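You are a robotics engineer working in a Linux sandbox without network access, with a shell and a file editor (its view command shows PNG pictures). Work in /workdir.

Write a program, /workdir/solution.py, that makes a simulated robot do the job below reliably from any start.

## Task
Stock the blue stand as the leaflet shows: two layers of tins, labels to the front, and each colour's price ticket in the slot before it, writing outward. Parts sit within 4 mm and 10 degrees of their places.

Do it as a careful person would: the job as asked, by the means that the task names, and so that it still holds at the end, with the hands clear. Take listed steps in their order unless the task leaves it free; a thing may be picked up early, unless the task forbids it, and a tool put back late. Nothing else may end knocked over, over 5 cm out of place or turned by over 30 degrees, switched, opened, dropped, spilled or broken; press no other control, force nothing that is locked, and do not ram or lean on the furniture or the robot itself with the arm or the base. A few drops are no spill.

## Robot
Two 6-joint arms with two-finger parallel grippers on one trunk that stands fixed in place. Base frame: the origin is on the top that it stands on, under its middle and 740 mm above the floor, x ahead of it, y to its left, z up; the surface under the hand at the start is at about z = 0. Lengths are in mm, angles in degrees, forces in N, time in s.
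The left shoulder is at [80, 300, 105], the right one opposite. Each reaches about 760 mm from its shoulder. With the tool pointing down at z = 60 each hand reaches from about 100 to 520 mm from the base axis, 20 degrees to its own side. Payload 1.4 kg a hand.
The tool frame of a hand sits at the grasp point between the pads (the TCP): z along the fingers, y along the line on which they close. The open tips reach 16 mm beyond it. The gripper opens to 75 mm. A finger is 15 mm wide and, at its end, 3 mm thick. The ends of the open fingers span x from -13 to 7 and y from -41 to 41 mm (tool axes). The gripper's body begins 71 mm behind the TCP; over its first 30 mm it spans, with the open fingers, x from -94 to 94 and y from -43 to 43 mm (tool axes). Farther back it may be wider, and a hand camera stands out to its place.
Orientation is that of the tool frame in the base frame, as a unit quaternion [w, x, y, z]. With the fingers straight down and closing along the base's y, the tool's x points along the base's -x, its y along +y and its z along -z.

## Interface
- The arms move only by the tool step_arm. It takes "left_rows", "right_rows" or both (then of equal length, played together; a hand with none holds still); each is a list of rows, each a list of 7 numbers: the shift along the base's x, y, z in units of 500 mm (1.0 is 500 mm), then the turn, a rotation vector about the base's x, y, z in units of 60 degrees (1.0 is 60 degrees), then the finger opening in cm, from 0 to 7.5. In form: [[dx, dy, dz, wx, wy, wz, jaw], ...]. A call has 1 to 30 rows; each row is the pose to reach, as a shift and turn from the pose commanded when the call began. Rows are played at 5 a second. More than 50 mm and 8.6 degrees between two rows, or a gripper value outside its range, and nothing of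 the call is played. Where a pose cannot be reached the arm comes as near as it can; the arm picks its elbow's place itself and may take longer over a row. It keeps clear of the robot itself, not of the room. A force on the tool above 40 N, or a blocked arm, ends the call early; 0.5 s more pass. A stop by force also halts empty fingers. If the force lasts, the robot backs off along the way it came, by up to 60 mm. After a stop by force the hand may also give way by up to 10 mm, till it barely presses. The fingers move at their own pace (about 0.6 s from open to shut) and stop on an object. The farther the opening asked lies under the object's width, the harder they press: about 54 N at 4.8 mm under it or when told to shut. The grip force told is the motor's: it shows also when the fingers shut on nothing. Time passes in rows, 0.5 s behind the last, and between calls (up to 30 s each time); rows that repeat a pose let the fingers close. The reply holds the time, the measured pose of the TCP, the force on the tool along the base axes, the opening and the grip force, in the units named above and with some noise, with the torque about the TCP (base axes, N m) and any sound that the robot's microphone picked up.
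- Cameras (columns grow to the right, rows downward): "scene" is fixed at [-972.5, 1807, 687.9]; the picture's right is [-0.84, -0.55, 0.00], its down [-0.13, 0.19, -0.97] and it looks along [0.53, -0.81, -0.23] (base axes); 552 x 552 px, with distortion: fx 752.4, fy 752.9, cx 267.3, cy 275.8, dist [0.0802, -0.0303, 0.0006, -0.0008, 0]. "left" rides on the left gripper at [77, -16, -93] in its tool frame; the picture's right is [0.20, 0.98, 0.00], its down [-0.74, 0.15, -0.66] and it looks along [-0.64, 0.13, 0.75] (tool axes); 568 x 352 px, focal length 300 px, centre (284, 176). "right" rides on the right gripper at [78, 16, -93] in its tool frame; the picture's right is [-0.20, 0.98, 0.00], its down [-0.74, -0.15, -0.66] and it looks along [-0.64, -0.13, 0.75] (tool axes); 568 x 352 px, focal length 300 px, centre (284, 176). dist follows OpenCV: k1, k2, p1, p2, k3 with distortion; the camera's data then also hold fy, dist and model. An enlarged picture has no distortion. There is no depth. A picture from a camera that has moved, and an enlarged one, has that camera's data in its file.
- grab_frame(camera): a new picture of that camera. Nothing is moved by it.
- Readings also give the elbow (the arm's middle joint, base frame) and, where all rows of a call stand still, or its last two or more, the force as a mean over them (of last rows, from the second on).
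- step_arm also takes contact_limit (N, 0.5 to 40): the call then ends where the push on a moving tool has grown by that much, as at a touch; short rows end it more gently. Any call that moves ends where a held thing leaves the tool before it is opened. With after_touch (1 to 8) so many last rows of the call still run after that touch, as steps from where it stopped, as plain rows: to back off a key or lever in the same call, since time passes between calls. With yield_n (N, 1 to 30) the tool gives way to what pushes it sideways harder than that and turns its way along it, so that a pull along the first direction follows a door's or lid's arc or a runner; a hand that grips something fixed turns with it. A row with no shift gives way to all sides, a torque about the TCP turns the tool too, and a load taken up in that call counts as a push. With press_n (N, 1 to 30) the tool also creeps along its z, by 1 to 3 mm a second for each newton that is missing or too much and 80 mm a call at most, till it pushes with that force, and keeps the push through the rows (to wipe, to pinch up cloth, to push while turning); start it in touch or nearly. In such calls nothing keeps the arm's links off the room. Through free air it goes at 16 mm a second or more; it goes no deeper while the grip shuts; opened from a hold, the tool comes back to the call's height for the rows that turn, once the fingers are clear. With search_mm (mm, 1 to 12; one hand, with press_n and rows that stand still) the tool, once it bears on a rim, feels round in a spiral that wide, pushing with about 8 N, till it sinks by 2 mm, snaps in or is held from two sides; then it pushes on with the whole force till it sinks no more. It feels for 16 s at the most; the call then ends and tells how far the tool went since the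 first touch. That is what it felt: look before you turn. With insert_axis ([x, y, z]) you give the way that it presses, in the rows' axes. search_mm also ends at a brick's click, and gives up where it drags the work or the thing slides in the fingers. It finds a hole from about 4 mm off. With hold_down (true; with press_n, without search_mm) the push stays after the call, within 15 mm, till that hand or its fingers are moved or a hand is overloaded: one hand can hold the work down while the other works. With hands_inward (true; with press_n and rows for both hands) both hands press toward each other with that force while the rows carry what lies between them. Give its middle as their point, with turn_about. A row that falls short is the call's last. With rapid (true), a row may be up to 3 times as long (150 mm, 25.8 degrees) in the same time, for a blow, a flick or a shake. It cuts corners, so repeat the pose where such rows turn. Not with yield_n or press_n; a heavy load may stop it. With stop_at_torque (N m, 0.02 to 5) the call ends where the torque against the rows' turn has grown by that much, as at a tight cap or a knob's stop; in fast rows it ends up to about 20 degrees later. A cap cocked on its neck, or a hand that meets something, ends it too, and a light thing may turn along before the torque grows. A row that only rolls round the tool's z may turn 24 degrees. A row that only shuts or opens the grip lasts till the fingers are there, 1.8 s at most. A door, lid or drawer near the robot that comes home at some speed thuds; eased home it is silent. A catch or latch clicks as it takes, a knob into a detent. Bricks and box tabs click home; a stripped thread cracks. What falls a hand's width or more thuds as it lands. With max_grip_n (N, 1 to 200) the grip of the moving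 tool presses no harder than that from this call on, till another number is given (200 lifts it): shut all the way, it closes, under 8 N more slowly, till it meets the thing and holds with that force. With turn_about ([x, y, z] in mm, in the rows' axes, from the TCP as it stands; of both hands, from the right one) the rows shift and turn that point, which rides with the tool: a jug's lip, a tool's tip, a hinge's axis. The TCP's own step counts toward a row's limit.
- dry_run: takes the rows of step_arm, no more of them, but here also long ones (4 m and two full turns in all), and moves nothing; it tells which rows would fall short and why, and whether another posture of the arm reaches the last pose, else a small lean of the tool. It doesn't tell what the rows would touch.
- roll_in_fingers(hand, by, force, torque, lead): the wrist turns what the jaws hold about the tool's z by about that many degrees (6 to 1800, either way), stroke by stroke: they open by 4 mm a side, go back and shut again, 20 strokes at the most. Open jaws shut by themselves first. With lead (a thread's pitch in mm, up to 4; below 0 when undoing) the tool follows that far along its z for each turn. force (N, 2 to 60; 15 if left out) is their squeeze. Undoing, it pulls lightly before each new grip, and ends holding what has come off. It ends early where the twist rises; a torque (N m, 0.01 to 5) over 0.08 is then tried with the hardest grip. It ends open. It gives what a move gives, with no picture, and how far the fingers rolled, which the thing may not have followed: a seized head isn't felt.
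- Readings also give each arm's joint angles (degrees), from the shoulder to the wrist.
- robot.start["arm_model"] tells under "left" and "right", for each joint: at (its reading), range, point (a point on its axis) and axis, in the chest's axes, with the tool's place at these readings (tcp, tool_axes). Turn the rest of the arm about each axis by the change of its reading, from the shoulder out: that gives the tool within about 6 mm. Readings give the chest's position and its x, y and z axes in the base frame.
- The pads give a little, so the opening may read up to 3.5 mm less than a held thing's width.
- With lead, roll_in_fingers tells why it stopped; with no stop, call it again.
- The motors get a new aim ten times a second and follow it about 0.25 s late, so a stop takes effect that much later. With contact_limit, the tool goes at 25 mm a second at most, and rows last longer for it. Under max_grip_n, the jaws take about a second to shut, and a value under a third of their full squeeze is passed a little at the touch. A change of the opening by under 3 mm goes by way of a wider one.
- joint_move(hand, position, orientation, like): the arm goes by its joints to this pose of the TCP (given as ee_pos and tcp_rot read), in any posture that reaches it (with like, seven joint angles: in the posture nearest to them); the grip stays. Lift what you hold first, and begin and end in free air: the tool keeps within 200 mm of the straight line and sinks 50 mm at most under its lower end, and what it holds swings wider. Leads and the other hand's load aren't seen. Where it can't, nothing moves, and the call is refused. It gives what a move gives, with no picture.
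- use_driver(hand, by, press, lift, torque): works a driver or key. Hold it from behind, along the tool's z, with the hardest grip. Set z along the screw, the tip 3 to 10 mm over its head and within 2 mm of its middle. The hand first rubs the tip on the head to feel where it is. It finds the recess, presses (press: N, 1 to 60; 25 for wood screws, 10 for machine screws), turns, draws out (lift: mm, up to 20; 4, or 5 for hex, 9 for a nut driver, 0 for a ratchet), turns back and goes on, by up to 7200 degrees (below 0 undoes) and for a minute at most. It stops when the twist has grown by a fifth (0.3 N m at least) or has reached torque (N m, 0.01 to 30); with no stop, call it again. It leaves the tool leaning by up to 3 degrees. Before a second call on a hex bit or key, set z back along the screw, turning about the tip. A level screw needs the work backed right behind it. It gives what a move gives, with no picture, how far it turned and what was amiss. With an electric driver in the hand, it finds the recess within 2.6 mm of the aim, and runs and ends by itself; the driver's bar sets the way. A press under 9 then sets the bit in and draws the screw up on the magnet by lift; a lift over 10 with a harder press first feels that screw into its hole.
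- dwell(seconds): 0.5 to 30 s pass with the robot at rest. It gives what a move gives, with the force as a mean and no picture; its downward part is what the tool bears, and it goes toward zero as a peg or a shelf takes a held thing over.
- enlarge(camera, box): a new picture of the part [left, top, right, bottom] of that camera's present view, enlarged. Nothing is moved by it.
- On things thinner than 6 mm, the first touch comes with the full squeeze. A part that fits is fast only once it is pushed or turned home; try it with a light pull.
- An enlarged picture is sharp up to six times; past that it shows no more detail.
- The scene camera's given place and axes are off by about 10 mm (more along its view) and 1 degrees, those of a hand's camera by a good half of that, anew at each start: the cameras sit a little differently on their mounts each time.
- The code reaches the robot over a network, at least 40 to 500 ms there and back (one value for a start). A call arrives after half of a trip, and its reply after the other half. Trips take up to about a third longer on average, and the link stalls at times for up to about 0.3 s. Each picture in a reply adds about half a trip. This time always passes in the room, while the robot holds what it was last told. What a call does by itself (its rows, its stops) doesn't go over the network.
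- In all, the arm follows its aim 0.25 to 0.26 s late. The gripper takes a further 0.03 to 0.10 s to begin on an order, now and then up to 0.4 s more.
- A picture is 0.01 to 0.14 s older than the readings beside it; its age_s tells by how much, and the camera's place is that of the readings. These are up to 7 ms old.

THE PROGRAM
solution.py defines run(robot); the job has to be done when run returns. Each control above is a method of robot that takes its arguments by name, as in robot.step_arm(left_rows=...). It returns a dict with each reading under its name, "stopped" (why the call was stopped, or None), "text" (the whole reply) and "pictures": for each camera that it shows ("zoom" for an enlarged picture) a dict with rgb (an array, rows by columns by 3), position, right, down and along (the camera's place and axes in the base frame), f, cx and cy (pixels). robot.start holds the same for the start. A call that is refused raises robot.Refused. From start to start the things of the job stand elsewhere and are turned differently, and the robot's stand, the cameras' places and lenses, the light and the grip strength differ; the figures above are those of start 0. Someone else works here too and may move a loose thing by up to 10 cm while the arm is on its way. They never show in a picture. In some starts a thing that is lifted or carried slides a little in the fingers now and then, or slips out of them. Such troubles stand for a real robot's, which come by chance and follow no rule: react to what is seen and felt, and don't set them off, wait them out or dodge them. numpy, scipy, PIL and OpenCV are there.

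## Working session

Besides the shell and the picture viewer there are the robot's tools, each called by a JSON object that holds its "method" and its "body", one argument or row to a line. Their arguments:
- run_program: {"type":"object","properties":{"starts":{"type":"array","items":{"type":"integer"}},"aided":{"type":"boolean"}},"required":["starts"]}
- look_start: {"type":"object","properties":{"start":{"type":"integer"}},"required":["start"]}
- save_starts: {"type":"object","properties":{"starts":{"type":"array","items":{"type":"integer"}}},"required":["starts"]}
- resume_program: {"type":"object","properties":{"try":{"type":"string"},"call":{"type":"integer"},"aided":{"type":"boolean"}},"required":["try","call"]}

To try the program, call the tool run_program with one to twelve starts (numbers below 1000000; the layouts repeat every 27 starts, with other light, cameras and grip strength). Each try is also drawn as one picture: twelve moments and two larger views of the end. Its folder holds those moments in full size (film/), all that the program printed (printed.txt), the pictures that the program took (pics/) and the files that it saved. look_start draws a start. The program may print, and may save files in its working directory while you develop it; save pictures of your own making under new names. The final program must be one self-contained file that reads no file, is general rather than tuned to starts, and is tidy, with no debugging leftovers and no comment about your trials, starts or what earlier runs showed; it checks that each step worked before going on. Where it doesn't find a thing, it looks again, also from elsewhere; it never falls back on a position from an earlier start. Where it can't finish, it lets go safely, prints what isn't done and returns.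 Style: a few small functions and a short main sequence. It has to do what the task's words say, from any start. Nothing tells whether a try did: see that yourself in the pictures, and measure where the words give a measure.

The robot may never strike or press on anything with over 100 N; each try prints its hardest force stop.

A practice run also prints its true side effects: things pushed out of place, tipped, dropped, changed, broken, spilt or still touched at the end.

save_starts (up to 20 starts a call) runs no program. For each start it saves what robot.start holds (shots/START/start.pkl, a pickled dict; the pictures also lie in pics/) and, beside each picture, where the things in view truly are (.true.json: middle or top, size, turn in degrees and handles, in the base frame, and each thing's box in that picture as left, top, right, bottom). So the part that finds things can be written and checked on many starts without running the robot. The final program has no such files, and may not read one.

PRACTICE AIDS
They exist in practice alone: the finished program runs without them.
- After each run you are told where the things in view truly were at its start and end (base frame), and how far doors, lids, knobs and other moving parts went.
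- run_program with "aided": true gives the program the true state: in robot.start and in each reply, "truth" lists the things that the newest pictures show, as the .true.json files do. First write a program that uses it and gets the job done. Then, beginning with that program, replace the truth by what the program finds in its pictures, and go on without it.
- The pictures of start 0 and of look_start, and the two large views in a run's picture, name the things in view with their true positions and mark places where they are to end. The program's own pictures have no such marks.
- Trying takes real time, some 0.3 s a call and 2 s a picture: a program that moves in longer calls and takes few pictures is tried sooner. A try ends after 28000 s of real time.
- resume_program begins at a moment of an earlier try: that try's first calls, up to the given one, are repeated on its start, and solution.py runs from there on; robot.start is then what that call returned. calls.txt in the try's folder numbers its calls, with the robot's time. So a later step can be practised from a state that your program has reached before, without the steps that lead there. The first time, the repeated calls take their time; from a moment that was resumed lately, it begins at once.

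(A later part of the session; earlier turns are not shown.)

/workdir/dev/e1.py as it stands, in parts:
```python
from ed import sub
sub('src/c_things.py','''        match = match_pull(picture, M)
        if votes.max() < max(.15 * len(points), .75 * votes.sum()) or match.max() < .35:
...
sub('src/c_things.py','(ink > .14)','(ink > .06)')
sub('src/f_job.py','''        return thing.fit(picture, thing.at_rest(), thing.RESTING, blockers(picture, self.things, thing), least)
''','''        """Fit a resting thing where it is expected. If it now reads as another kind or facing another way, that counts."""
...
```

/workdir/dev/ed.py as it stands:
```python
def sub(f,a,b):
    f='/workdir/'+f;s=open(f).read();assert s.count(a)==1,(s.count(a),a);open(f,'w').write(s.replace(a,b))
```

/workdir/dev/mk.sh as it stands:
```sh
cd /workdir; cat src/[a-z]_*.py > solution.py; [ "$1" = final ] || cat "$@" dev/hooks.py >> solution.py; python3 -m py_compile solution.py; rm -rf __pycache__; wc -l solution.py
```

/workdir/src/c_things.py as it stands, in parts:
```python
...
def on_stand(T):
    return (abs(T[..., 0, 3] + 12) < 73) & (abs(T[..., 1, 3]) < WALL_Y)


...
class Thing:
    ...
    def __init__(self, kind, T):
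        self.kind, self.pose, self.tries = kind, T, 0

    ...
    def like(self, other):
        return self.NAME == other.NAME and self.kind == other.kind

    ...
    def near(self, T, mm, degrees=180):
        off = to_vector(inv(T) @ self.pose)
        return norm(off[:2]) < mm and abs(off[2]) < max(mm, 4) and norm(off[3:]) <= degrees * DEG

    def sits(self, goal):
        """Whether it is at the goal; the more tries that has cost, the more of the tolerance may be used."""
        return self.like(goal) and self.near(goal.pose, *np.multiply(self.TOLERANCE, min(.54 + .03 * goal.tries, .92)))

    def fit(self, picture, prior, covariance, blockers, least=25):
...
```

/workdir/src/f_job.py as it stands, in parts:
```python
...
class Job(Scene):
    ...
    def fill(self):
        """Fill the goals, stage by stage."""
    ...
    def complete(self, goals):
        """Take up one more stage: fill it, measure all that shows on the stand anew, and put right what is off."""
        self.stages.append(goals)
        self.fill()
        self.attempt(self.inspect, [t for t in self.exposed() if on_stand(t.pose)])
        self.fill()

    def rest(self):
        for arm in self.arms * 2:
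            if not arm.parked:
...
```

View /workdir/dev/a.png

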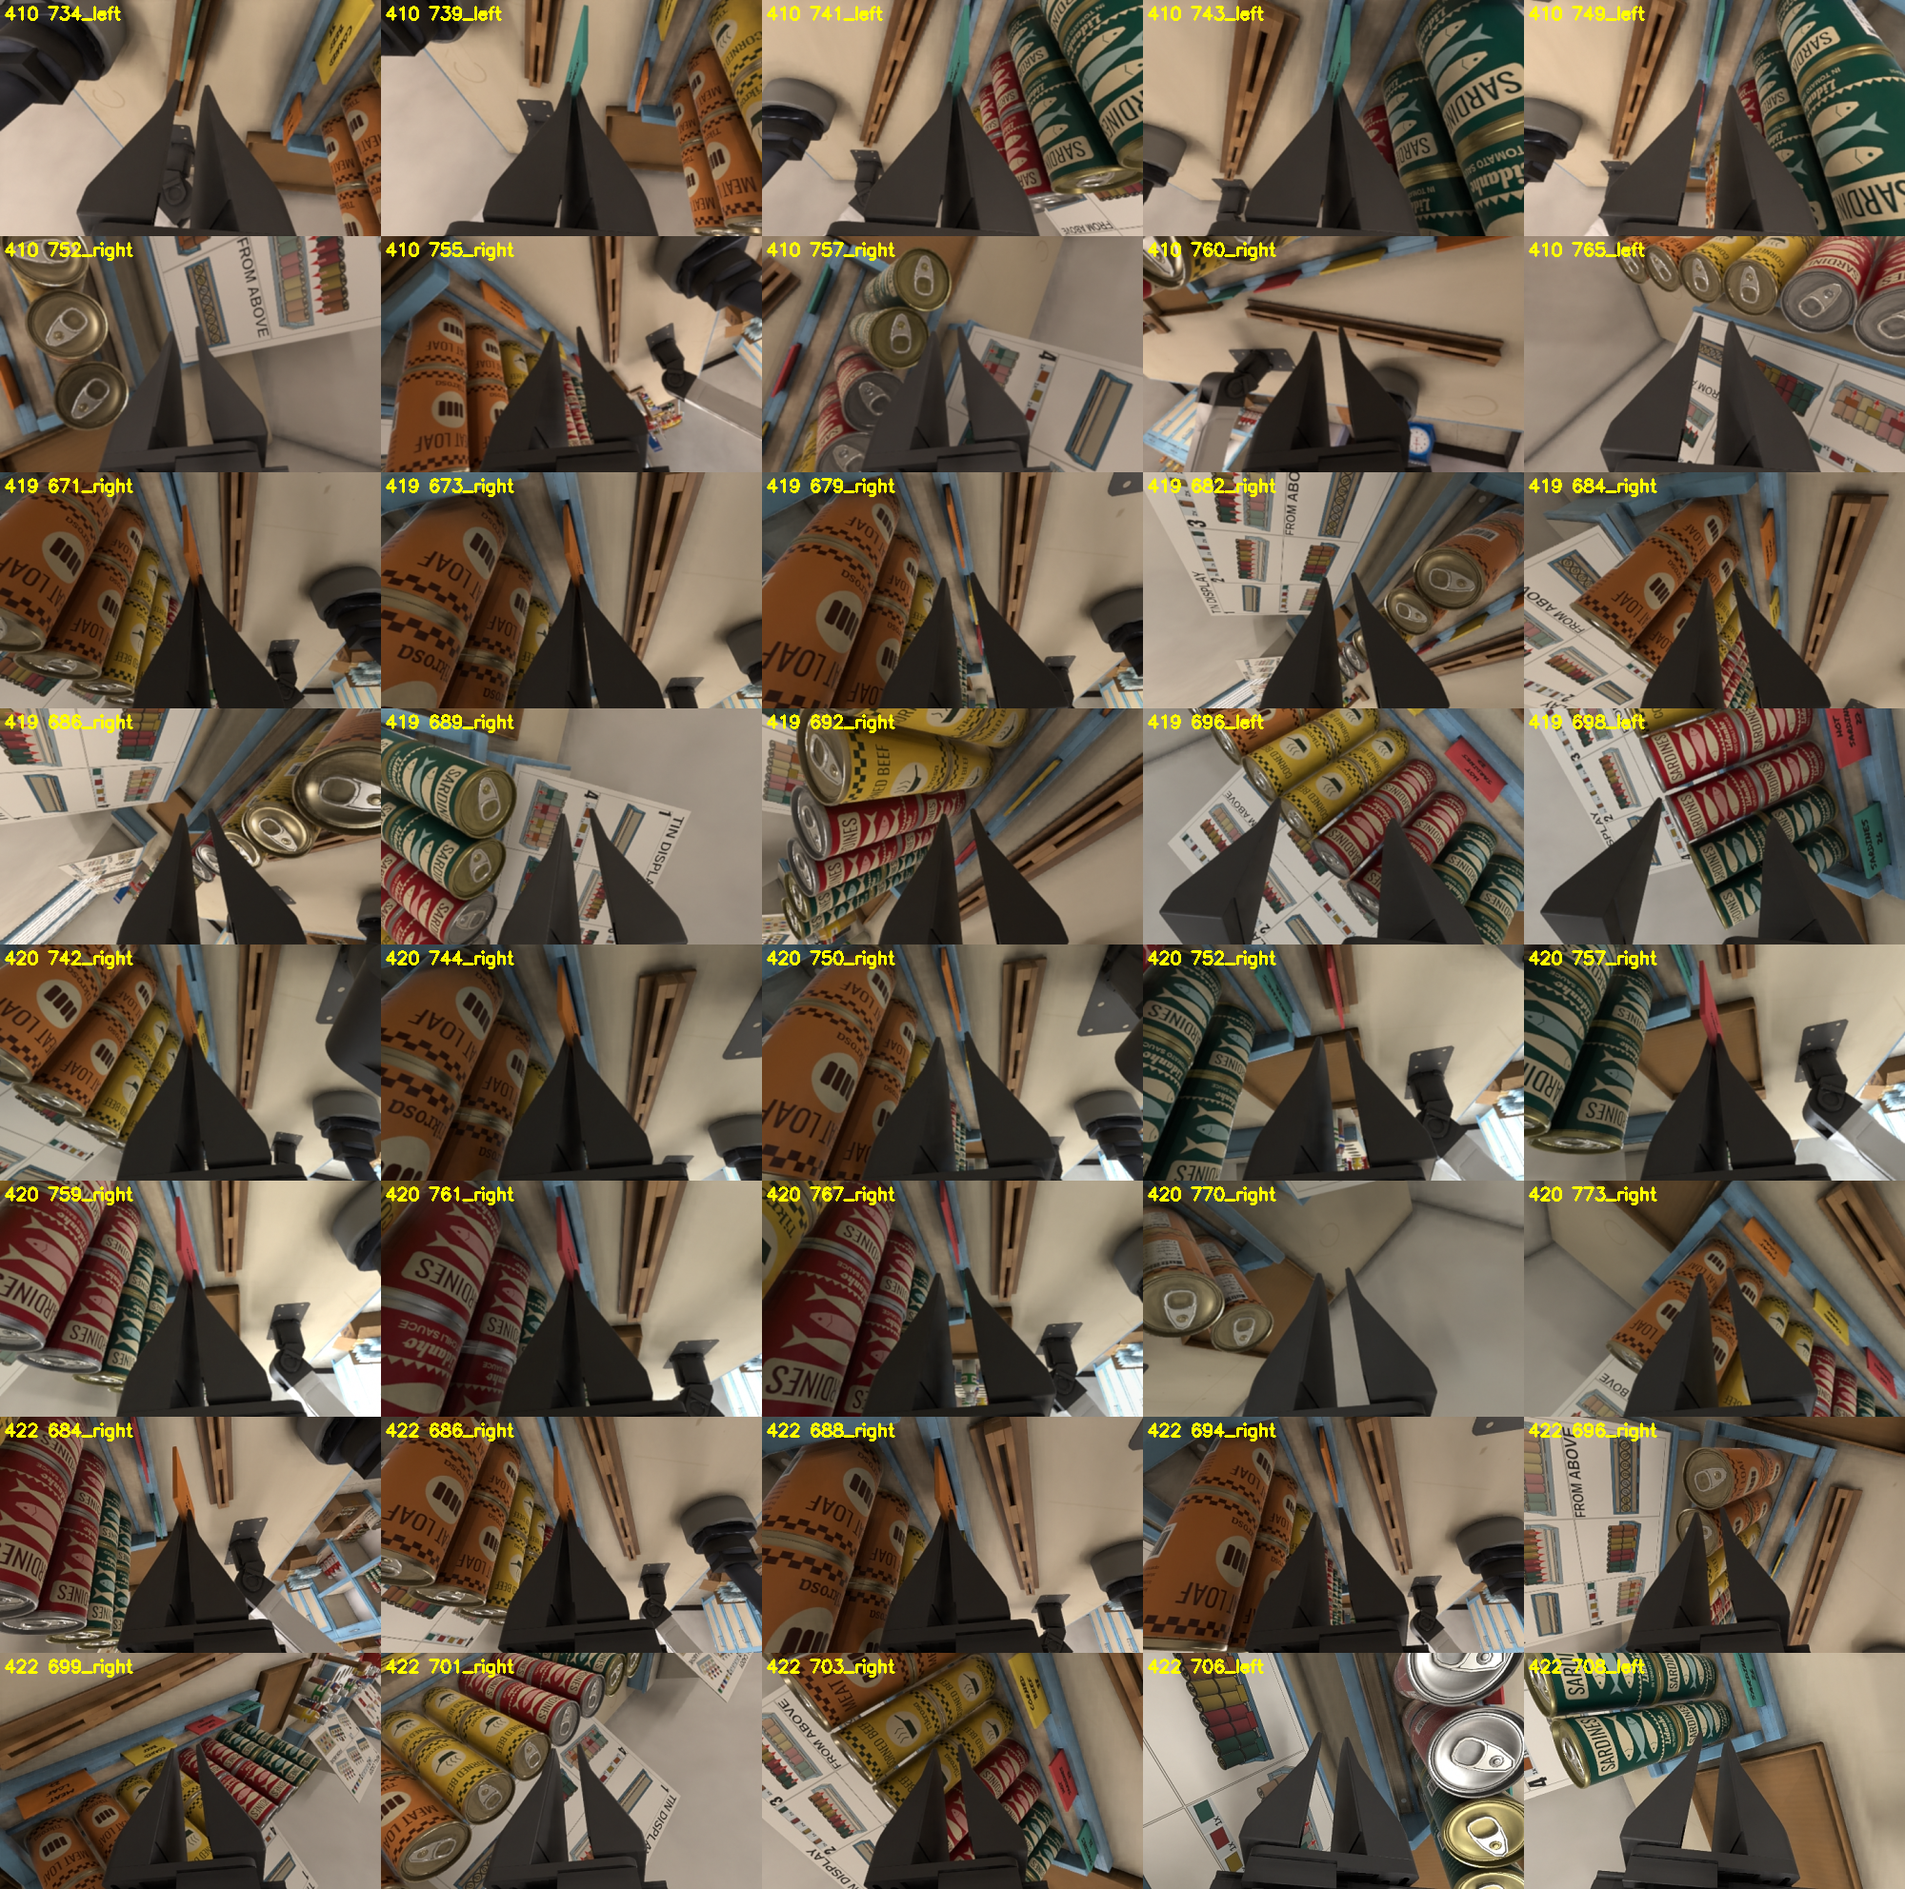

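```bash
cd /workdir; export OMP_NUM_THREADS=1 PYTHONPATH=$PYTHONPATH:dev; cat > dev/e2.py <<'E'
from ed import sub
sub('src/c_things.py','self.kind, self.pose, self.tries = kind, T, 0','self.kind, self.pose, self.tries, self.passed = kind, T, 0, False')
sub('src/c_things.py','''        """Whether it is at the goal; the more tries that has cost, the more of the tolerance may be used."""
        return self.like(goal) and self.near(goal.pose, *np.multiply(self.TOLERANCE, min(.54 + .03 * goal.tries, .92)))
''','''        """Whether it is at the goal. More of the tolerance may be used after many tries, or once its stage has passed."""
        share = min(.54 + .03 * goal.tries + .28 * goal.passed, .92)
        return self.like(goal) and self.near(goal.pose, *np.multiply(self.TOLERANCE, share))
''')
sub('src/f_job.py','''if on_stand(t.pose)])
        self.fill()
''','''if on_stand(t.pose)])
        self.fill()
        for goal in goals:
            goal.passed = True
''')
E
python3 dev/e2.py; sh dev/mk.sh final; diff old/solution_031_clean.py solution.py; grep -nE "open\(|pickle|truth|import time|sleep|start [0-9]|trial|debug" solution.py; grep -n "print(" solution.py; awk 'length>140' solution.py | wc -l; timeout 60 python3 -c "import solution"; cp -r src old/src_032; cp solution.py old/solution_032_clean.py
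```

```text
1525 solution.py
425c425
<         self.kind, self.pose, self.tries = kind, T, 0
---
>         self.kind, self.pose, self.tries, self.passed = kind, T, 0, False
444,445c444,446
<         """Whether it is at the goal; the more tries that has cost, the more of the tolerance may be used."""
<         return self.like(goal) and self.near(goal.pose, *np.multiply(self.TOLERANCE, min(.54 + .03 * goal.tries, .92)))
---
>         """Whether it is at the goal. More of the tolerance may be used after many tries, or once its stage has passed."""
>         share = min(.54 + .03 * goal.tries + .28 * goal.passed, .92)
>         return self.like(goal) and self.near(goal.pose, *np.multiply(self.TOLERANCE, share))
1431a1433,1434
>         for goal in goals:
>             goal.passed = True
1123:            print('%s: %s' % (step.__name__, trouble))
1522:        print('stopped:', trouble)
1525:        print('not done:', goal)
0
```

{"method": "run_program", "body": {
  "starts": [433,435,438,440,444,448,450,454,455,456,457,458]
}}

```text
start 433: the program ran to its end; ended at 1229 s after 629 calls; force stops 0; side effects: none; picture: runs/032_start433/film.png
truly, at the start (base frame, mm): sardine tin middle [259.0, -427.0, 48.0], turned -123.0 degrees; sardine tin middle [246.0, 419.0, 48.0], turned -67.0 degrees; sardine tin middle [410.0, -506.0, 48.0], turned -110.0 degrees; sardine tin middle [389.0, 333.0, 48.0], turned -31.0 degrees; price ticket middle [154.0, -149.0, 29.0], turned -96.0 degrees; chili sardine tin middle [333.0, -383.0, 48.0], turned -111.0 degrees; chili sardine tin middle [257.0, -344.0, 48.0], turned -116.0 degrees; chili sardine tin middle [335.0, -466.0, 48.0], turned -19.0 degrees; chili sardine tin middle [241.0, 254.0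, 48.0], turned -45.0 degrees; price ticket middle [176.0, 50.0, 29.0], turned -96.0 degrees; corned beef tin middle [390.0, 249.0, 48.0], turned -150.0 degrees; corned beef tin middle [315.0, 293.0, 48.0], turned -99.0 degrees; corned beef tin middle [395.0, 415.0, 48.0], turned -86.0 degrees; price ticket middle [143.0, -248.0, 29.0], turned -96.0 degrees; meat loaf tin middle [405.0, -338.0, 48.0], turned -55.0 degrees; meat loaf tin middle [320.0, 376.0, 48.0], turned -106.0 degrees
truly, at the end (base frame, mm): sardine tin middle [310.0, 143.0, 62.0], turned -90.0 degrees; sardine tin middle [311.0, 89.0, 149.0], turned -89.0 degrees; sardine tin middle [310.0, 89.0, 62.0], turned -89.0 degrees; sardine tin middle [311.0, 145.0, 149.0], turned -89.0 degrees; price ticket middle [236.0, 116.0, 31.0], turned -90.0 degrees; chili sardine tin middle [309.0, -23.0, 62.0], turned -90.0 degrees; chili sardine tin middle [310.0, -22.0, 149.0], turned -90.0 degrees; chili sardine tin middle [310.0, 33.0, 62.0], turned -90.0 degrees; chili sardine tin middle [310.0, 33.0, 149.0], turned -89.0 degrees; corned beef tin middle [311.0, -133.0, 149.0], turned -90.0 degrees; corned beef tin middle [311.0, -78.0, 149.0], turned -90.0 degrees; corned beef tin middle [309.0, -77.0, 62.0], turned -89.0 degrees; corned beef tin middle [310.0, -133.0, 62.0], turned -90.0 degrees; price ticket middle [237.0, -107.0, 31.0], turned -90.0 degrees; meat loaf tin middle [310.0, -189.0, 149.0], turned -90.0 degrees; meat loaf tin middle [310.0, -244.0, 62.0], turned -90.0 degrees

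start 435: the program ran to its end; ended at 1485 s after 623 calls; force stops 0; side effects: none; picture: runs/032_start435/film.png
truly, at the start (base frame, mm): sardine tin middle [226.0, -320.0, 48.0], turned -125.0 degrees; sardine tin middle [265.0, 495.0, 48.0], turned -62.0 degrees; sardine tin middle [374.0, -404.0, 48.0], turned -112.0 degrees; sardine tin middle [416.0, 423.0, 48.0], turned -25.0 degrees; price ticket middle [131.0, -1.0, 29.0], turned -107.0 degrees; chili sardine tin middle [302.0, -278.0, 48.0], turned -113.0 degrees; chili sardine tin middle [228.0, -237.0, 48.0], turned -118.0 degrees; chili sardine tin middle [301.0, -362.0, 48.0], turned -21.0 degrees; chili sardine tin middle [276.0, 330.0, 48.0], turned -39.0 degrees; corned beef tin middle [424.0, 340.0, 48.0], turned -145.0 degrees; corned beef tin middle [226.0, -402.0, 48.0], turned -111.0 degrees; corned beef tin middle [345.0, 376.0, 48.0], turned -94.0 degrees; corned beef tin middle [413.0, 505.0, 48.0], turned -80.0 degrees; price ticket middle [102.0, -96.0, 29.0], turned -107.0 degrees; meat loaf tin middle [376.0, -236.0, 48.0], turned -57.0 degrees; meat loaf tin middle [342.0, 459.0, 48.0], turned -101.0 degrees
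truly, at the end (base frame, mm): sardine tin middle [311.0, 244.0, 62.0], turned -91.0 degrees; sardine tin middle [310.0, 189.0, 62.0], turned -90.0 degrees; sardine tin middle [311.0, 188.0, 149.0], turned -89.0 degrees; sardine tin middle [311.0, 244.0, 149.0], turned -89.0 degrees; price ticket middle [237.0, 216.0, 31.0], turned -90.0 degrees; chili sardine tin middle [311.0, 78.0, 62.0], turned -90.0 degrees; chili sardine tin middle [310.0, 133.0, 149.0], turned -90.0 degrees; chili sardine tin middle [309.0, 133.0, 62.0], turned -89.0 degrees; chili sardine tin middle [310.0, 77.0, 149.0], turned -90.0 degrees; price ticket middle [237.0, 105.0, 31.0], turned -90.0 degrees; corned beef tin middle [309.0, -34.0, 149.0], turned -90.0 degrees; corned beef tin middle [311.0, 22.0, 149.0], turned -90.0 degrees; corned beef tin middle [309.0, 22.0, 62.0], turned -90.0 degrees; corned beef tin middle [310.0, -34.0, 62.0], turned -89.0 degrees; price ticket middle [236.0, -5.0, 31.0], turned -90.0 degrees; meat loaf tin middle [310.0, -143.0, 149.0], turned -90.0 degrees

start 438: the program ran to its end; ended at 1272 s after 624 calls; force stops 0; side effects: none; picture: runs/032_start438/film.png
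truly, at the start (base frame, mm): sardine tin middle [190.0, -523.0, 48.0], turned -124.0 degrees; sardine tin middle [186.0, 314.0, 48.0], turned -63.0 degrees; sardine tin middle [340.0, -603.0, 48.0], turned -110.0 degrees; sardine tin middle [334.0, 238.0, 48.0], turned -27.0 degrees; price ticket middle [151.0, -230.0, 29.0], turned -91.0 degrees; chili sardine tin middle [265.0, -479.0, 48.0], turned -111.0 degrees; chili sardine tin middle [189.0, -439.0, 48.0], turned -116.0 degrees; chili sardine tin middle [266.0, -563.0, 48.0], turned -19.0 degrees; chili sardine tin middle [192.0, 149.0, 48.0], turned -41.0 degrees; corned beef tin middle [341.0, 154.0, 48.0], turned -146.0 degrees; corned beef tin middle [191.0, -605.0, 48.0], turned -109.0 degrees; corned beef tin middle [263.0, 192.0, 48.0], turned -95.0 degrees; corned beef tin middle [334.0, 320.0, 48.0], turned -82.0 degrees; price ticket middle [150.0, -329.0, 29.0], turned -91.0 degrees; meat loaf tin middle [337.0, -435.0, 48.0], turned -56.0 degrees; meat loaf tin middle [262.0, 276.0, 48.0], turned -102.0 degrees
truly, at the end (base frame, mm): sardine tin middle [309.0, 46.0, 62.0], turned -90.0 degrees; sardine tin middle [309.0, -10.0, 149.0], turned -89.0 degrees; sardine tin middle [309.0, -11.0, 62.0], turned -89.0 degrees; sardine tin middle [310.0, 45.0, 149.0], turned -91.0 degrees; price ticket middle [236.0, 18.0, 31.0], turned -90.0 degrees; chili sardine tin middle [308.0, -65.0, 62.0], turned -90.0 degrees; chili sardine tin middle [310.0, -122.0, 149.0], turned -90.0 degrees; chili sardine tin middle [309.0, -124.0, 62.0], turned -90.0 degrees; chili sardine tin middle [311.0, -67.0, 149.0], turned -89.0 degrees; price ticket middle [236.0, -95.0, 31.0], turned -90.0 degrees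; corned beef tin middle [310.0, -235.0, 149.0], turned -90.0 degrees; corned beef tin middle [310.0, -178.0, 149.0], turned -90.0 degrees; corned beef tin middle [308.0, -178.0, 62.0], turned -89.0 degrees; corned beef tin middle [309.0, -233.0, 62.0], turned -90.0 degrees; price ticket middle [236.0, -205.0, 31.0], turned -90.0 degrees; meat loaf tin middle [310.0, -344.0, 149.0], turned -90.0 degrees
take: something is in the way

start 440: the program ran to its end; ended at 1365 s after 682 calls; force stops 0; side effects: none; picture: runs/032_start440/film.png
truly, at the start (base frame, mm): sardine tin middle [215.0, -528.0, 48.0], turned -124.0 degrees; sardine tin middle [294.0, 316.0, 48.0], turned -64.0 degrees; sardine tin middle [442.0, 238.0, 48.0], turned -28.0 degrees; price ticket middle [188.0, -100.0, 29.0], turned -96.0 degrees; chili sardine tin middle [216.0, -445.0, 48.0], turned -117.0 degrees; chili sardine tin middle [291.0, -569.0, 48.0], turned -20.0 degrees; chili sardine tin middle [299.0, 150.0, 48.0], turned -41.0 degrees; price ticket middle [209.0, 98.0, 29.0], turned -96.0 degrees; corned beef tin middle [448.0, 154.0, 48.0], turned -147.0 degrees; corned beef tin middle [216.0, -610.0, 48.0], turned -110.0 degrees; corned beef tin middle [370.0, 194.0, 48.0], turned -96.0 degrees; corned beef tin middle [443.0, 320.0, 48.0], turned -82.0 degrees; price ticket middle [177.0, -199.0, 29.0], turned -96.0 degrees; meat loaf tin middle [363.0, -442.0, 48.0], turned -56.0 degrees; meat loaf tin middle [370.0, 277.0, 48.0], turned -103.0 degrees; meat loaf tin middle [296.0, 235.0, 48.0], turned -73.0 degrees
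truly, at the end (base frame, mm): sardine tin middle [311.0, 46.0, 62.0], turned -89.0 degrees; sardine tin middle [309.0, -10.0, 149.0], turned -90.0 degrees; sardine tin middle [310.0, -11.0, 62.0], turned -89.0 degrees; sardine tin middle [312.0, 43.0, 149.0], turned -90.0 degrees; price ticket middle [236.0, 18.0, 31.0], turned -90.0 degrees; chili sardine tin middle [310.0, -123.0, 62.0], turned -90.0 degrees; chili sardine tin middle [310.0, -122.0, 149.0], turned -90.0 degrees; chili sardine tin middle [311.0, -66.0, 62.0], turned -90.0 degrees; chili sardine tin middle [311.0, -66.0, 149.0], turned -89.0 degrees; price ticket middle [237.0, -94.0, 31.0], turned -90.0 degrees; corned beef tin middle [310.0, -234.0, 149.0], turned -90.0 degrees; corned beef tin middle [311.0, -176.0, 149.0], turned -90.0 degrees; corned beef tin middle [309.0, -177.0, 62.0], turned -90.0 degrees; corned beef tin middle [310.0, -234.0, 62.0], turned -90.0 degrees; price ticket middle [237.0, -206.0, 31.0], turned -90.0 degrees; meat loaf tin middle [311.0, -344.0, 149.0], turned -90.0 degrees

start 444: the program ran to its end; ended at 1389 s after 659 calls; force stops 0; side effects: none; picture: runs/032_start444/film.png
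truly, at the start (base frame, mm): sardine tin middle [219.0, -517.0, 48.0], turned -123.0 degrees; sardine tin middle [188.0, 309.0, 48.0], turned -67.0 degrees; sardine tin middle [370.0, -595.0, 48.0], turned -110.0 degrees; sardine tin middle [333.0, 225.0, 48.0], turned -30.0 degrees; price ticket middle [176.0, -218.0, 29.0], turned -93.0 degrees; chili sardine tin middle [218.0, -433.0, 48.0], turned -116.0 degrees; chili sardine tin middle [296.0, -556.0, 48.0], turned -19.0 degrees; chili sardine tin middle [186.0, 144.0, 48.0], turned -44.0 degrees; price ticket middle [185.0, -19.0, 29.0], turned -93.0 degrees; corned beef tin middle [334.0, 141.0, 48.0], turned -150.0 degrees; corned beef tin middle [222.0, -598.0, 48.0], turned -109.0 degrees; corned beef tin middle [259.0, 184.0, 48.0], turned -98.0 degrees; corned beef tin middle [337.0, 307.0, 48.0], turned -85.0 degrees; price ticket middle [172.0, -318.0, 29.0], turned -93.0 degrees; meat loaf tin middle [366.0, -427.0, 48.0], turned -55.0 degrees; meat loaf tin middle [262.0, 267.0, 48.0], turned -106.0 degrees
truly, at the end (base frame, mm): sardine tin middle [309.0, 45.0, 62.0], turned -88.0 degrees; sardine tin middle [309.0, -11.0, 149.0], turned -89.0 degrees; sardine tin middle [310.0, -11.0, 62.0], turned -89.0 degrees; sardine tin middle [310.0, 45.0, 149.0], turned -90.0 degrees; price ticket middle [237.0, 15.0, 31.0], turned -90.0 degrees; chili sardine tin middle [310.0, -122.0, 62.0], turned -90.0 degrees; chili sardine tin middle [310.0, -122.0, 149.0], turned -90.0 degrees; chili sardine tin middle [309.0, -66.0, 62.0], turned -90.0 degrees; chili sardine tin middle [310.0, -67.0, 149.0], turned -89.0 degrees; price ticket middle [236.0, -96.0, 31.0], turned -90.0 degrees; corned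 beef tin middle [310.0, -233.0, 149.0], turned -90.0 degrees; corned beef tin middle [311.0, -178.0, 149.0], turned -90.0 degrees; corned beef tin middle [310.0, -177.0, 62.0], turned -90.0 degrees; corned beef tin middle [309.0, -233.0, 62.0], turned -90.0 degrees; price ticket middle [237.0, -206.0, 31.0], turned -90.0 degrees; meat loaf tin middle [309.0, -290.0, 149.0], turned -89.0 degrees

start 448: the program ran to its end; ended at 1296 s after 650 calls; force stops 0; side effects: none; picture: runs/032_start448/film.png
truly, at the start (base frame, mm): sardine tin middle [265.0, -521.0, 48.0], turned -119.0 degrees; sardine tin middle [218.0, 293.0, 48.0], turned -57.0 degrees; sardine tin middle [421.0, -590.0, 48.0], turned -106.0 degrees; sardine tin middle [374.0, 234.0, 48.0], turned -21.0 degrees; price ticket middle [165.0, -211.0, 29.0], turned -95.0 degrees; chili sardine tin middle [337.0, -472.0, 48.0], turned -107.0 degrees; chili sardine tin middle [259.0, -439.0, 48.0], turned -112.0 degrees; chili sardine tin middle [344.0, -556.0, 48.0], turned -15.0 degrees; chili sardine tin middle [243.0, 129.0, 48.0], turned -34.0 degrees; price ticket middle [181.0, -12.0, 29.0], turned -95.0 degrees; corned beef tin middle [390.0, 152.0, 48.0], turned -140.0 degrees; corned beef tin middle [273.0, -603.0, 48.0], turned -105.0 degrees; corned beef tin middle [308.0, 181.0, 48.0], turned -89.0 degrees; corned beef tin middle [365.0, 315.0, 48.0], turned -75.0 degrees; price ticket middle [156.0, -310.0, 29.0], turned -95.0 degrees; meat loaf tin middle [406.0, -423.0, 48.0], turned -51.0 degrees
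truly, at the end (base frame, mm): sardine tin middle [310.0, 44.0, 62.0], turned -90.0 degrees; sardine tin middle [311.0, -10.0, 149.0], turned -89.0 degrees; sardine tin middle [309.0, -11.0, 62.0], turned -89.0 degrees; sardine tin middle [310.0, 44.0, 149.0], turned -91.0 degrees; price ticket middle [236.0, 17.0, 31.0], turned -90.0 degrees; chili sardine tin middle [310.0, -66.0, 62.0], turned -91.0 degrees; chili sardine tin middle [309.0, -123.0, 149.0], turned -90.0 degrees; chili sardine tin middle [310.0, -123.0, 62.0], turned -90.0 degrees; chili sardine tin middle [311.0, -66.0, 149.0], turned -89.0 degrees; price ticket middle [236.0, -95.0, 31.0], turned -90.0 degrees; corned beef tin middle [311.0, -233.0, 149.0], turned -90.0 degrees; corned beef tin middle [310.0, -176.0, 149.0], turned -90.0 degrees; corned beef tin middle [309.0, -178.0, 62.0], turned -90.0 degrees; corned beef tin middle [309.0, -233.0, 62.0], turned -90.0 degrees; price ticket middle [236.0, -205.0, 31.0], turned -90.0 degrees; meat loaf tin middle [309.0, -290.0, 149.0], turned -90.0 degrees

start 450: the program ran to its end; ended at 1743 s after 835 calls; force stops 0; side effects: none; picture: runs/032_start450/film.png
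truly, at the start (base frame, mm): sardine tin middle [213.0, -471.0, 48.0], turned -125.0 degrees; sardine tin middle [344.0, 360.0, 48.0], turned -76.0 degrees; sardine tin middle [362.0, -554.0, 48.0], turned -111.0 degrees; sardine tin middle [473.0, 254.0, 48.0], turned -39.0 degrees; price ticket middle [169.0, -150.0, 29.0], turned -94.0 degrees; chili sardine tin middle [289.0, -429.0, 48.0], turned -112.0 degrees; chili sardine tin middle [214.0, -388.0, 48.0], turned -117.0 degrees; chili sardine tin middle [288.0, -513.0, 48.0], turned -20.0 degrees; chili sardine tin middle [316.0, 197.0, 48.0], turned -53.0 degrees; price ticket middle [182.0, 49.0, 29.0], turned -94.0 degrees; corned beef tin middle [462.0, 171.0, 48.0], turned -159.0 degrees; corned beef tin middle [213.0, -553.0, 48.0], turned -110.0 degrees; corned beef tin middle [394.0, 225.0, 48.0], turned -107.0 degrees; corned beef tin middle [490.0, 335.0, 48.0], turned -94.0 degrees; price ticket middle [162.0, -249.0, 29.0], turned -94.0 degrees; meat loaf tin middle [362.0, -386.0, 48.0], turned -57.0 degrees
truly, at the end (base frame, mm): sardine tin middle [311.0, 95.0, 62.0], turned -90.0 degrees; sardine tin middle [311.0, 38.0, 149.0], turned -90.0 degrees; sardine tin middle [310.0, 41.0, 62.0], turned -90.0 degrees; sardine tin middle [310.0, 95.0, 149.0], turned -90.0 degrees; price ticket middle [237.0, 66.0, 31.0], turned -90.0 degrees; chili sardine tin middle [309.0, -17.0, 62.0], turned -90.0 degrees; chili sardine tin middle [309.0, -72.0, 149.0], turned -89.0 degrees; chili sardine tin middle [311.0, -73.0, 62.0], turned -91.0 degrees; chili sardine tin middle [310.0, -16.0, 149.0], turned -89.0 degrees; price ticket middle [237.0, -44.0, 31.0], turned -90.0 degrees; corned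 beef tin middle [310.0, -183.0, 149.0], turned -90.0 degrees; corned beef tin middle [310.0, -127.0, 149.0], turned -90.0 degrees; corned beef tin middle [309.0, -128.0, 62.0], turned -89.0 degrees; corned beef tin middle [310.0, -183.0, 62.0], turned -90.0 degrees; price ticket middle [237.0, -156.0, 31.0], turned -90.0 degrees; meat loaf tin middle [309.0, -238.0, 62.0], turned -89.0 degrees
leave: it slipped out of the fingers
take: it slipped out of the fingers

start 454: the program ran to its end; ended at 1675 s after 816 calls; force stops 0; side effects: none; picture: runs/032_start454/film.png
truly, at the start (base frame, mm): sardine tin middle [177.0, -420.0, 48.0], turned -124.0 degrees; sardine tin middle [315.0, 397.0, 48.0], turned -68.0 degrees; sardine tin middle [327.0, -501.0, 48.0], turned -110.0 degrees; sardine tin middle [458.0, 310.0, 48.0], turned -31.0 degrees; price ticket middle [207.0, -128.0, 29.0], turned -90.0 degrees; chili sardine tin middle [252.0, -377.0, 48.0], turned -112.0 degrees; chili sardine tin middle [176.0, -337.0, 48.0], turned -116.0 degrees; chili sardine tin middle [252.0, -460.0, 48.0], turned -20.0 degrees; chili sardine tin middle [309.0, 232.0, 48.0], turned -45.0 degrees; price ticket middle [208.0, 71.0, 29.0], turned -90.0 degrees; corned beef tin middle [458.0, 226.0, 48.0], turned -151.0 degrees; corned beef tin middle [383.0, 270.0, 48.0], turned -99.0 degrees; corned beef tin middle [463.0, 392.0, 48.0], turned -86.0 degrees; price ticket middle [207.0, -228.0, 29.0], turned -90.0 degrees; meat loaf tin middle [324.0, -333.0, 48.0], turned -56.0 degrees; meat loaf tin middle [388.0, 353.0, 48.0], turned -107.0 degrees
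truly, at the end (base frame, mm): sardine tin middle [308.0, 145.0, 62.0], turned -90.0 degrees; sardine tin middle [310.0, 146.0, 149.0], turned -91.0 degrees; sardine tin middle [308.0, 89.0, 62.0], turned -90.0 degrees; sardine tin middle [310.0, 89.0, 149.0], turned -89.0 degrees; price ticket middle [237.0, 117.0, 31.0], turned -90.0 degrees; chili sardine tin middle [311.0, -23.0, 62.0], turned -90.0 degrees; chili sardine tin middle [310.0, -23.0, 149.0], turned -91.0 degrees; chili sardine tin middle [310.0, 32.0, 62.0], turned -90.0 degrees; chili sardine tin middle [310.0, 33.0, 149.0], turned -89.0 degrees; price ticket middle [237.0, 6.0, 31.0], turned -90.0 degrees; corned beef tin middle [311.0, -135.0, 149.0], turned -90.0 degrees; corned beef tin middle [311.0, -78.0, 149.0], turned -90.0 degrees; corned beef tin middle [311.0, -77.0, 62.0], turned -89.0 degrees; corned beef tin middle [309.0, -133.0, 62.0], turned -89.0 degrees; price ticket middle [237.0, -106.0, 31.0], turned -90.0 degrees; meat loaf tin middle [310.0, -245.0, 62.0], turned -90.0 degrees

start 455: the program ran to its end; ended at 1482 s after 710 calls; force stops 0; side effects: none; picture: runs/032_start455/film.png
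truly, at the start (base frame, mm): sardine tin middle [167.0, -471.0, 48.0], turned -122.0 degrees; sardine tin middle [307.0, 360.0, 48.0], turned -65.0 degrees; sardine tin middle [320.0, -547.0, 48.0], turned -109.0 degrees; sardine tin middle [453.0, 279.0, 48.0], turned -29.0 degrees; price ticket middle [149.0, -161.0, 29.0], turned -94.0 degrees; chili sardine tin middle [241.0, -425.0, 48.0], turned -110.0 degrees; chili sardine tin middle [164.0, -388.0, 48.0], turned -115.0 degrees; chili sardine tin middle [244.0, -509.0, 48.0], turned -18.0 degrees; chili sardine tin middle [308.0, 194.0, 48.0], turned -43.0 degrees; price ticket middle [163.0, 38.0, 29.0], turned -94.0 degrees; corned beef tin middle [456.0, 195.0, 48.0], turned -148.0 degrees; corned beef tin middle [171.0, -553.0, 48.0], turned -107.0 degrees; corned beef tin middle [380.0, 236.0, 48.0], turned -97.0 degrees; corned beef tin middle [455.0, 361.0, 48.0], turned -84.0 degrees; price ticket middle [143.0, -260.0, 29.0], turned -94.0 degrees; meat loaf tin middle [312.0, -379.0, 48.0], turned -54.0 degrees
truly, at the end (base frame, mm): sardine tin middle [309.0, 93.0, 62.0], turned -91.0 degrees; sardine tin middle [309.0, 40.0, 62.0], turned -88.0 degrees; sardine tin middle [310.0, 40.0, 149.0], turned -89.0 degrees; sardine tin middle [311.0, 96.0, 149.0], turned -89.0 degrees; price ticket middle [237.0, 67.0, 31.0], turned -90.0 degrees; chili sardine tin middle [310.0, -71.0, 62.0], turned -90.0 degrees; chili sardine tin middle [310.0, -73.0, 149.0], turned -90.0 degrees; chili sardine tin middle [308.0, -16.0, 62.0], turned -89.0 degrees; chili sardine tin middle [309.0, -17.0, 149.0], turned -89.0 degrees; price ticket middle [237.0, -45.0, 31.0], turned -90.0 degrees; corned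 beef tin middle [309.0, -183.0, 149.0], turned -90.0 degrees; corned beef tin middle [310.0, -128.0, 149.0], turned -89.0 degrees; corned beef tin middle [310.0, -127.0, 62.0], turned -89.0 degrees; corned beef tin middle [309.0, -183.0, 62.0], turned -90.0 degrees; price ticket middle [236.0, -155.0, 31.0], turned -90.0 degrees; meat loaf tin middle [310.0, -238.0, 149.0], turned -90.0 degrees
take: it slipped out of the fingers
take: it slipped out of the fingers

start 456: the program ran to its end; ended at 1269 s after 646 calls; force stops 0; side effects: none; picture: runs/032_start456/film.png
truly, at the start (base frame, mm): sardine tin middle [148.0, -507.0, 48.0], turned -126.0 degrees; sardine tin middle [211.0, 316.0, 48.0], turned -66.0 degrees; sardine tin middle [294.0, -594.0, 48.0], turned -113.0 degrees; sardine tin middle [356.0, 233.0, 48.0], turned -30.0 degrees; price ticket middle [194.0, -165.0, 29.0], turned -89.0 degrees; chili sardine tin middle [151.0, -424.0, 48.0], turned -119.0 degrees; chili sardine tin middle [222.0, -550.0, 48.0], turned -22.0 degrees; chili sardine tin middle [210.0, 151.0, 48.0], turned -44.0 degrees; price ticket middle [190.0, 34.0, 29.0], turned -89.0 degrees; corned beef tin middle [359.0, 149.0, 48.0], turned -149.0 degrees; corned beef tin middle [146.0, -589.0, 48.0], turned -112.0 degrees; corned beef tin middle [283.0, 191.0, 48.0], turned -98.0 degrees; corned beef tin middle [360.0, 315.0, 48.0], turned -84.0 degrees; price ticket middle [196.0, -264.0, 29.0], turned -89.0 degrees; meat loaf tin middle [299.0, -426.0, 48.0], turned -58.0 degrees; meat loaf tin middle [286.0, 274.0, 48.0], turned -105.0 degrees
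truly, at the end (base frame, mm): sardine tin middle [310.0, 44.0, 62.0], turned -90.0 degrees; sardine tin middle [310.0, -10.0, 149.0], turned -90.0 degrees; sardine tin middle [309.0, -11.0, 62.0], turned -90.0 degrees; sardine tin middle [310.0, 45.0, 149.0], turned -90.0 degrees; price ticket middle [237.0, 16.0, 31.0], turned -90.0 degrees; chili sardine tin middle [310.0, -66.0, 62.0], turned -90.0 degrees; chili sardine tin middle [309.0, -122.0, 62.0], turned -90.0 degrees; chili sardine tin middle [311.0, -67.0, 149.0], turned -90.0 degrees; price ticket middle [237.0, -96.0, 31.0], turned -90.0 degrees; corned beef tin middle [311.0, -176.0, 149.0], turned -90.0 degrees; corned beef tin middle [309.0, -177.0, 62.0], turned -89.0 degrees; corned beef tin middle [310.0, -233.0, 149.0], turned -90.0 degrees; corned beef tin middle [309.0, -232.0, 62.0], turned -90.0 degrees; price ticket middle [237.0, -204.0, 31.0], turned -90.0 degrees; meat loaf tin middle [310.0, -288.0, 149.0], turned -91.0 degrees; meat loaf tin middle [310.0, -345.0, 62.0], turned -90.0 degrees

start 457: the program ran to its end; ended at 1337 s after 620 calls; force stops 0; side effects: none; picture: runs/032_start457/film.png
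truly, at the start (base frame, mm): sardine tin middle [244.0, -319.0, 48.0], turned -124.0 degrees; sardine tin middle [200.0, 494.0, 48.0], turned -58.0 degrees; sardine tin middle [393.0, -401.0, 48.0], turned -111.0 degrees; sardine tin middle [355.0, 431.0, 48.0], turned -22.0 degrees; price ticket middle [128.0, -2.0, 29.0], turned -104.0 degrees; chili sardine tin middle [320.0, -276.0, 48.0], turned -112.0 degrees; chili sardine tin middle [245.0, -236.0, 48.0], turned -117.0 degrees; chili sardine tin middle [319.0, -360.0, 48.0], turned -20.0 degrees; chili sardine tin middle [221.0, 330.0, 48.0], turned -36.0 degrees; corned beef tin middle [368.0, 348.0, 48.0], turned -142.0 degrees; corned beef tin middle [245.0, -401.0, 48.0], turned -110.0 degrees; corned beef tin middle [287.0, 380.0, 48.0], turned -90.0 degrees; corned beef tin middle [348.0, 513.0, 48.0], turned -77.0 degrees; price ticket middle [104.0, -99.0, 29.0], turned -104.0 degrees; meat loaf tin middle [392.0, -233.0, 48.0], turned -56.0 degrees; meat loaf tin middle [279.0, 463.0, 48.0], turned -98.0 degrees
truly, at the end (base frame, mm): sardine tin middle [309.0, 244.0, 62.0], turned -91.0 degrees; sardine tin middle [309.0, 188.0, 62.0], turned -90.0 degrees; sardine tin middle [310.0, 190.0, 149.0], turned -89.0 degrees; sardine tin middle [309.0, 244.0, 149.0], turned -91.0 degrees; price ticket middle [237.0, 217.0, 31.0], turned -90.0 degrees; chili sardine tin middle [309.0, 78.0, 62.0], turned -90.0 degrees; chili sardine tin middle [310.0, 77.0, 149.0], turned -90.0 degrees; chili sardine tin middle [311.0, 132.0, 62.0], turned -90.0 degrees; chili sardine tin middle [310.0, 135.0, 149.0], turned -89.0 degrees; price ticket middle [237.0, 105.0, 31.0], turned -90.0 degrees; corned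 beef tin middle [310.0, -34.0, 149.0], turned -90.0 degrees; corned beef tin middle [311.0, 22.0, 149.0], turned -90.0 degrees; corned beef tin middle [310.0, 22.0, 62.0], turned -90.0 degrees; corned beef tin middle [310.0, -34.0, 62.0], turned -90.0 degrees; price ticket middle [237.0, -5.0, 31.0], turned -90.0 degrees; meat loaf tin middle [310.0, -89.0, 149.0], turned -90.0 degrees

start 458: the program ran to its end; ended at 1359 s after 631 calls; force stops 0; side effects: none; picture: runs/032_start458/film.png
truly, at the start (base frame, mm): sardine tin middle [213.0, -421.0, 48.0], turned -125.0 degrees; sardine tin middle [210.0, 399.0, 48.0], turned -64.0 degrees; sardine tin middle [362.0, -504.0, 48.0], turned -111.0 degrees; sardine tin middle [358.0, 320.0, 48.0], turned -28.0 degrees; price ticket middle [187.0, -138.0, 29.0], turned -84.0 degrees; chili sardine tin middle [289.0, -379.0, 48.0], turned -112.0 degrees; chili sardine tin middle [214.0, -338.0, 48.0], turned -117.0 degrees; chili sardine tin middle [288.0, -463.0, 48.0], turned -20.0 degrees; chili sardine tin middle [214.0, 234.0, 48.0], turned -42.0 degrees; price ticket middle [167.0, 60.0, 29.0], turned -84.0 degrees; corned beef tin middle [362.0, 236.0, 48.0], turned -148.0 degrees; corned beef tin middle [285.0, 276.0, 48.0], turned -96.0 degrees; corned beef tin middle [359.0, 402.0, 48.0], turned -83.0 degrees; price ticket middle [197.0, -237.0, 29.0], turned -84.0 degrees; meat loaf tin middle [362.0, -336.0, 48.0], turned -57.0 degrees; meat loaf tin middle [286.0, 359.0, 48.0], turned -104.0 degrees
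truly, at the end (base frame, mm): sardine tin middle [309.0, 143.0, 62.0], turned -91.0 degrees; sardine tin middle [310.0, 145.0, 149.0], turned -90.0 degrees; sardine tin middle [310.0, 89.0, 62.0], turned -89.0 degrees; sardine tin middle [310.0, 89.0, 149.0], turned -89.0 degrees; price ticket middle [237.0, 117.0, 31.0], turned -90.0 degrees; chili sardine tin middle [309.0, 34.0, 62.0], turned -89.0 degrees; chili sardine tin middle [310.0, 34.0, 149.0], turned -90.0 degrees; chili sardine tin middle [309.0, -22.0, 62.0], turned -90.0 degrees; chili sardine tin middle [311.0, -22.0, 149.0], turned -89.0 degrees; price ticket middle [236.0, 5.0, 31.0], turned -90.0 degrees; corned beef tin middle [310.0, -132.0, 149.0], turned -90.0 degrees; corned beef tin middle [310.0, -78.0, 149.0], turned -90.0 degrees; corned beef tin middle [309.0, -78.0, 62.0], turned -89.0 degrees; corned beef tin middle [310.0, -132.0, 62.0], turned -90.0 degrees; meat loaf tin middle [310.0, -245.0, 149.0], turned -90.0 degrees; meat loaf tin middle [309.0, -188.0, 62.0], turned -89.0 degrees
```

```bash
cd /workdir; cmp solution.py old/solution_032_clean.py && echo same; python3 dev/ends.py dev/a.png 5 runs/032_start4{33,35,38,40,44,48}; python3 dev/ends.py dev/b.png 5 runs/032_start4{50,54,55,56,57,58}; ls runs | tail -14; cat dev/ends.py
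```

```text
same
031_start425
031_start430
032_start433
032_start435
032_start438
032_start440
032_start444
032_start448
032_start450
032_start454
032_start455
032_start456
032_start457
032_start458
# the last pictures of each try: python3 dev/ends.py out.png k dirs...
import sys,glob,os,cv2,numpy as np
out,k=sys.argv[1],int(sys.argv[2]);rows=[]
for d in sys.argv[3:]:
    fs=sorted(glob.glob(d+'/pics/*.png'),key=lambda f:int(os.path.basename(f).split('_')[0]))[-k:]
    ims=[cv2.resize(cv2.imread(f),(400,248),interpolation=cv2.INTER_AREA) for f in fs]
    cv2.putText(ims[0],d.split('start')[-1],(4,20),0,.7,(255,255,255),2);rows.append(np.hstack(ims))
cv2.imwrite(out,np.vstack(rows))
```

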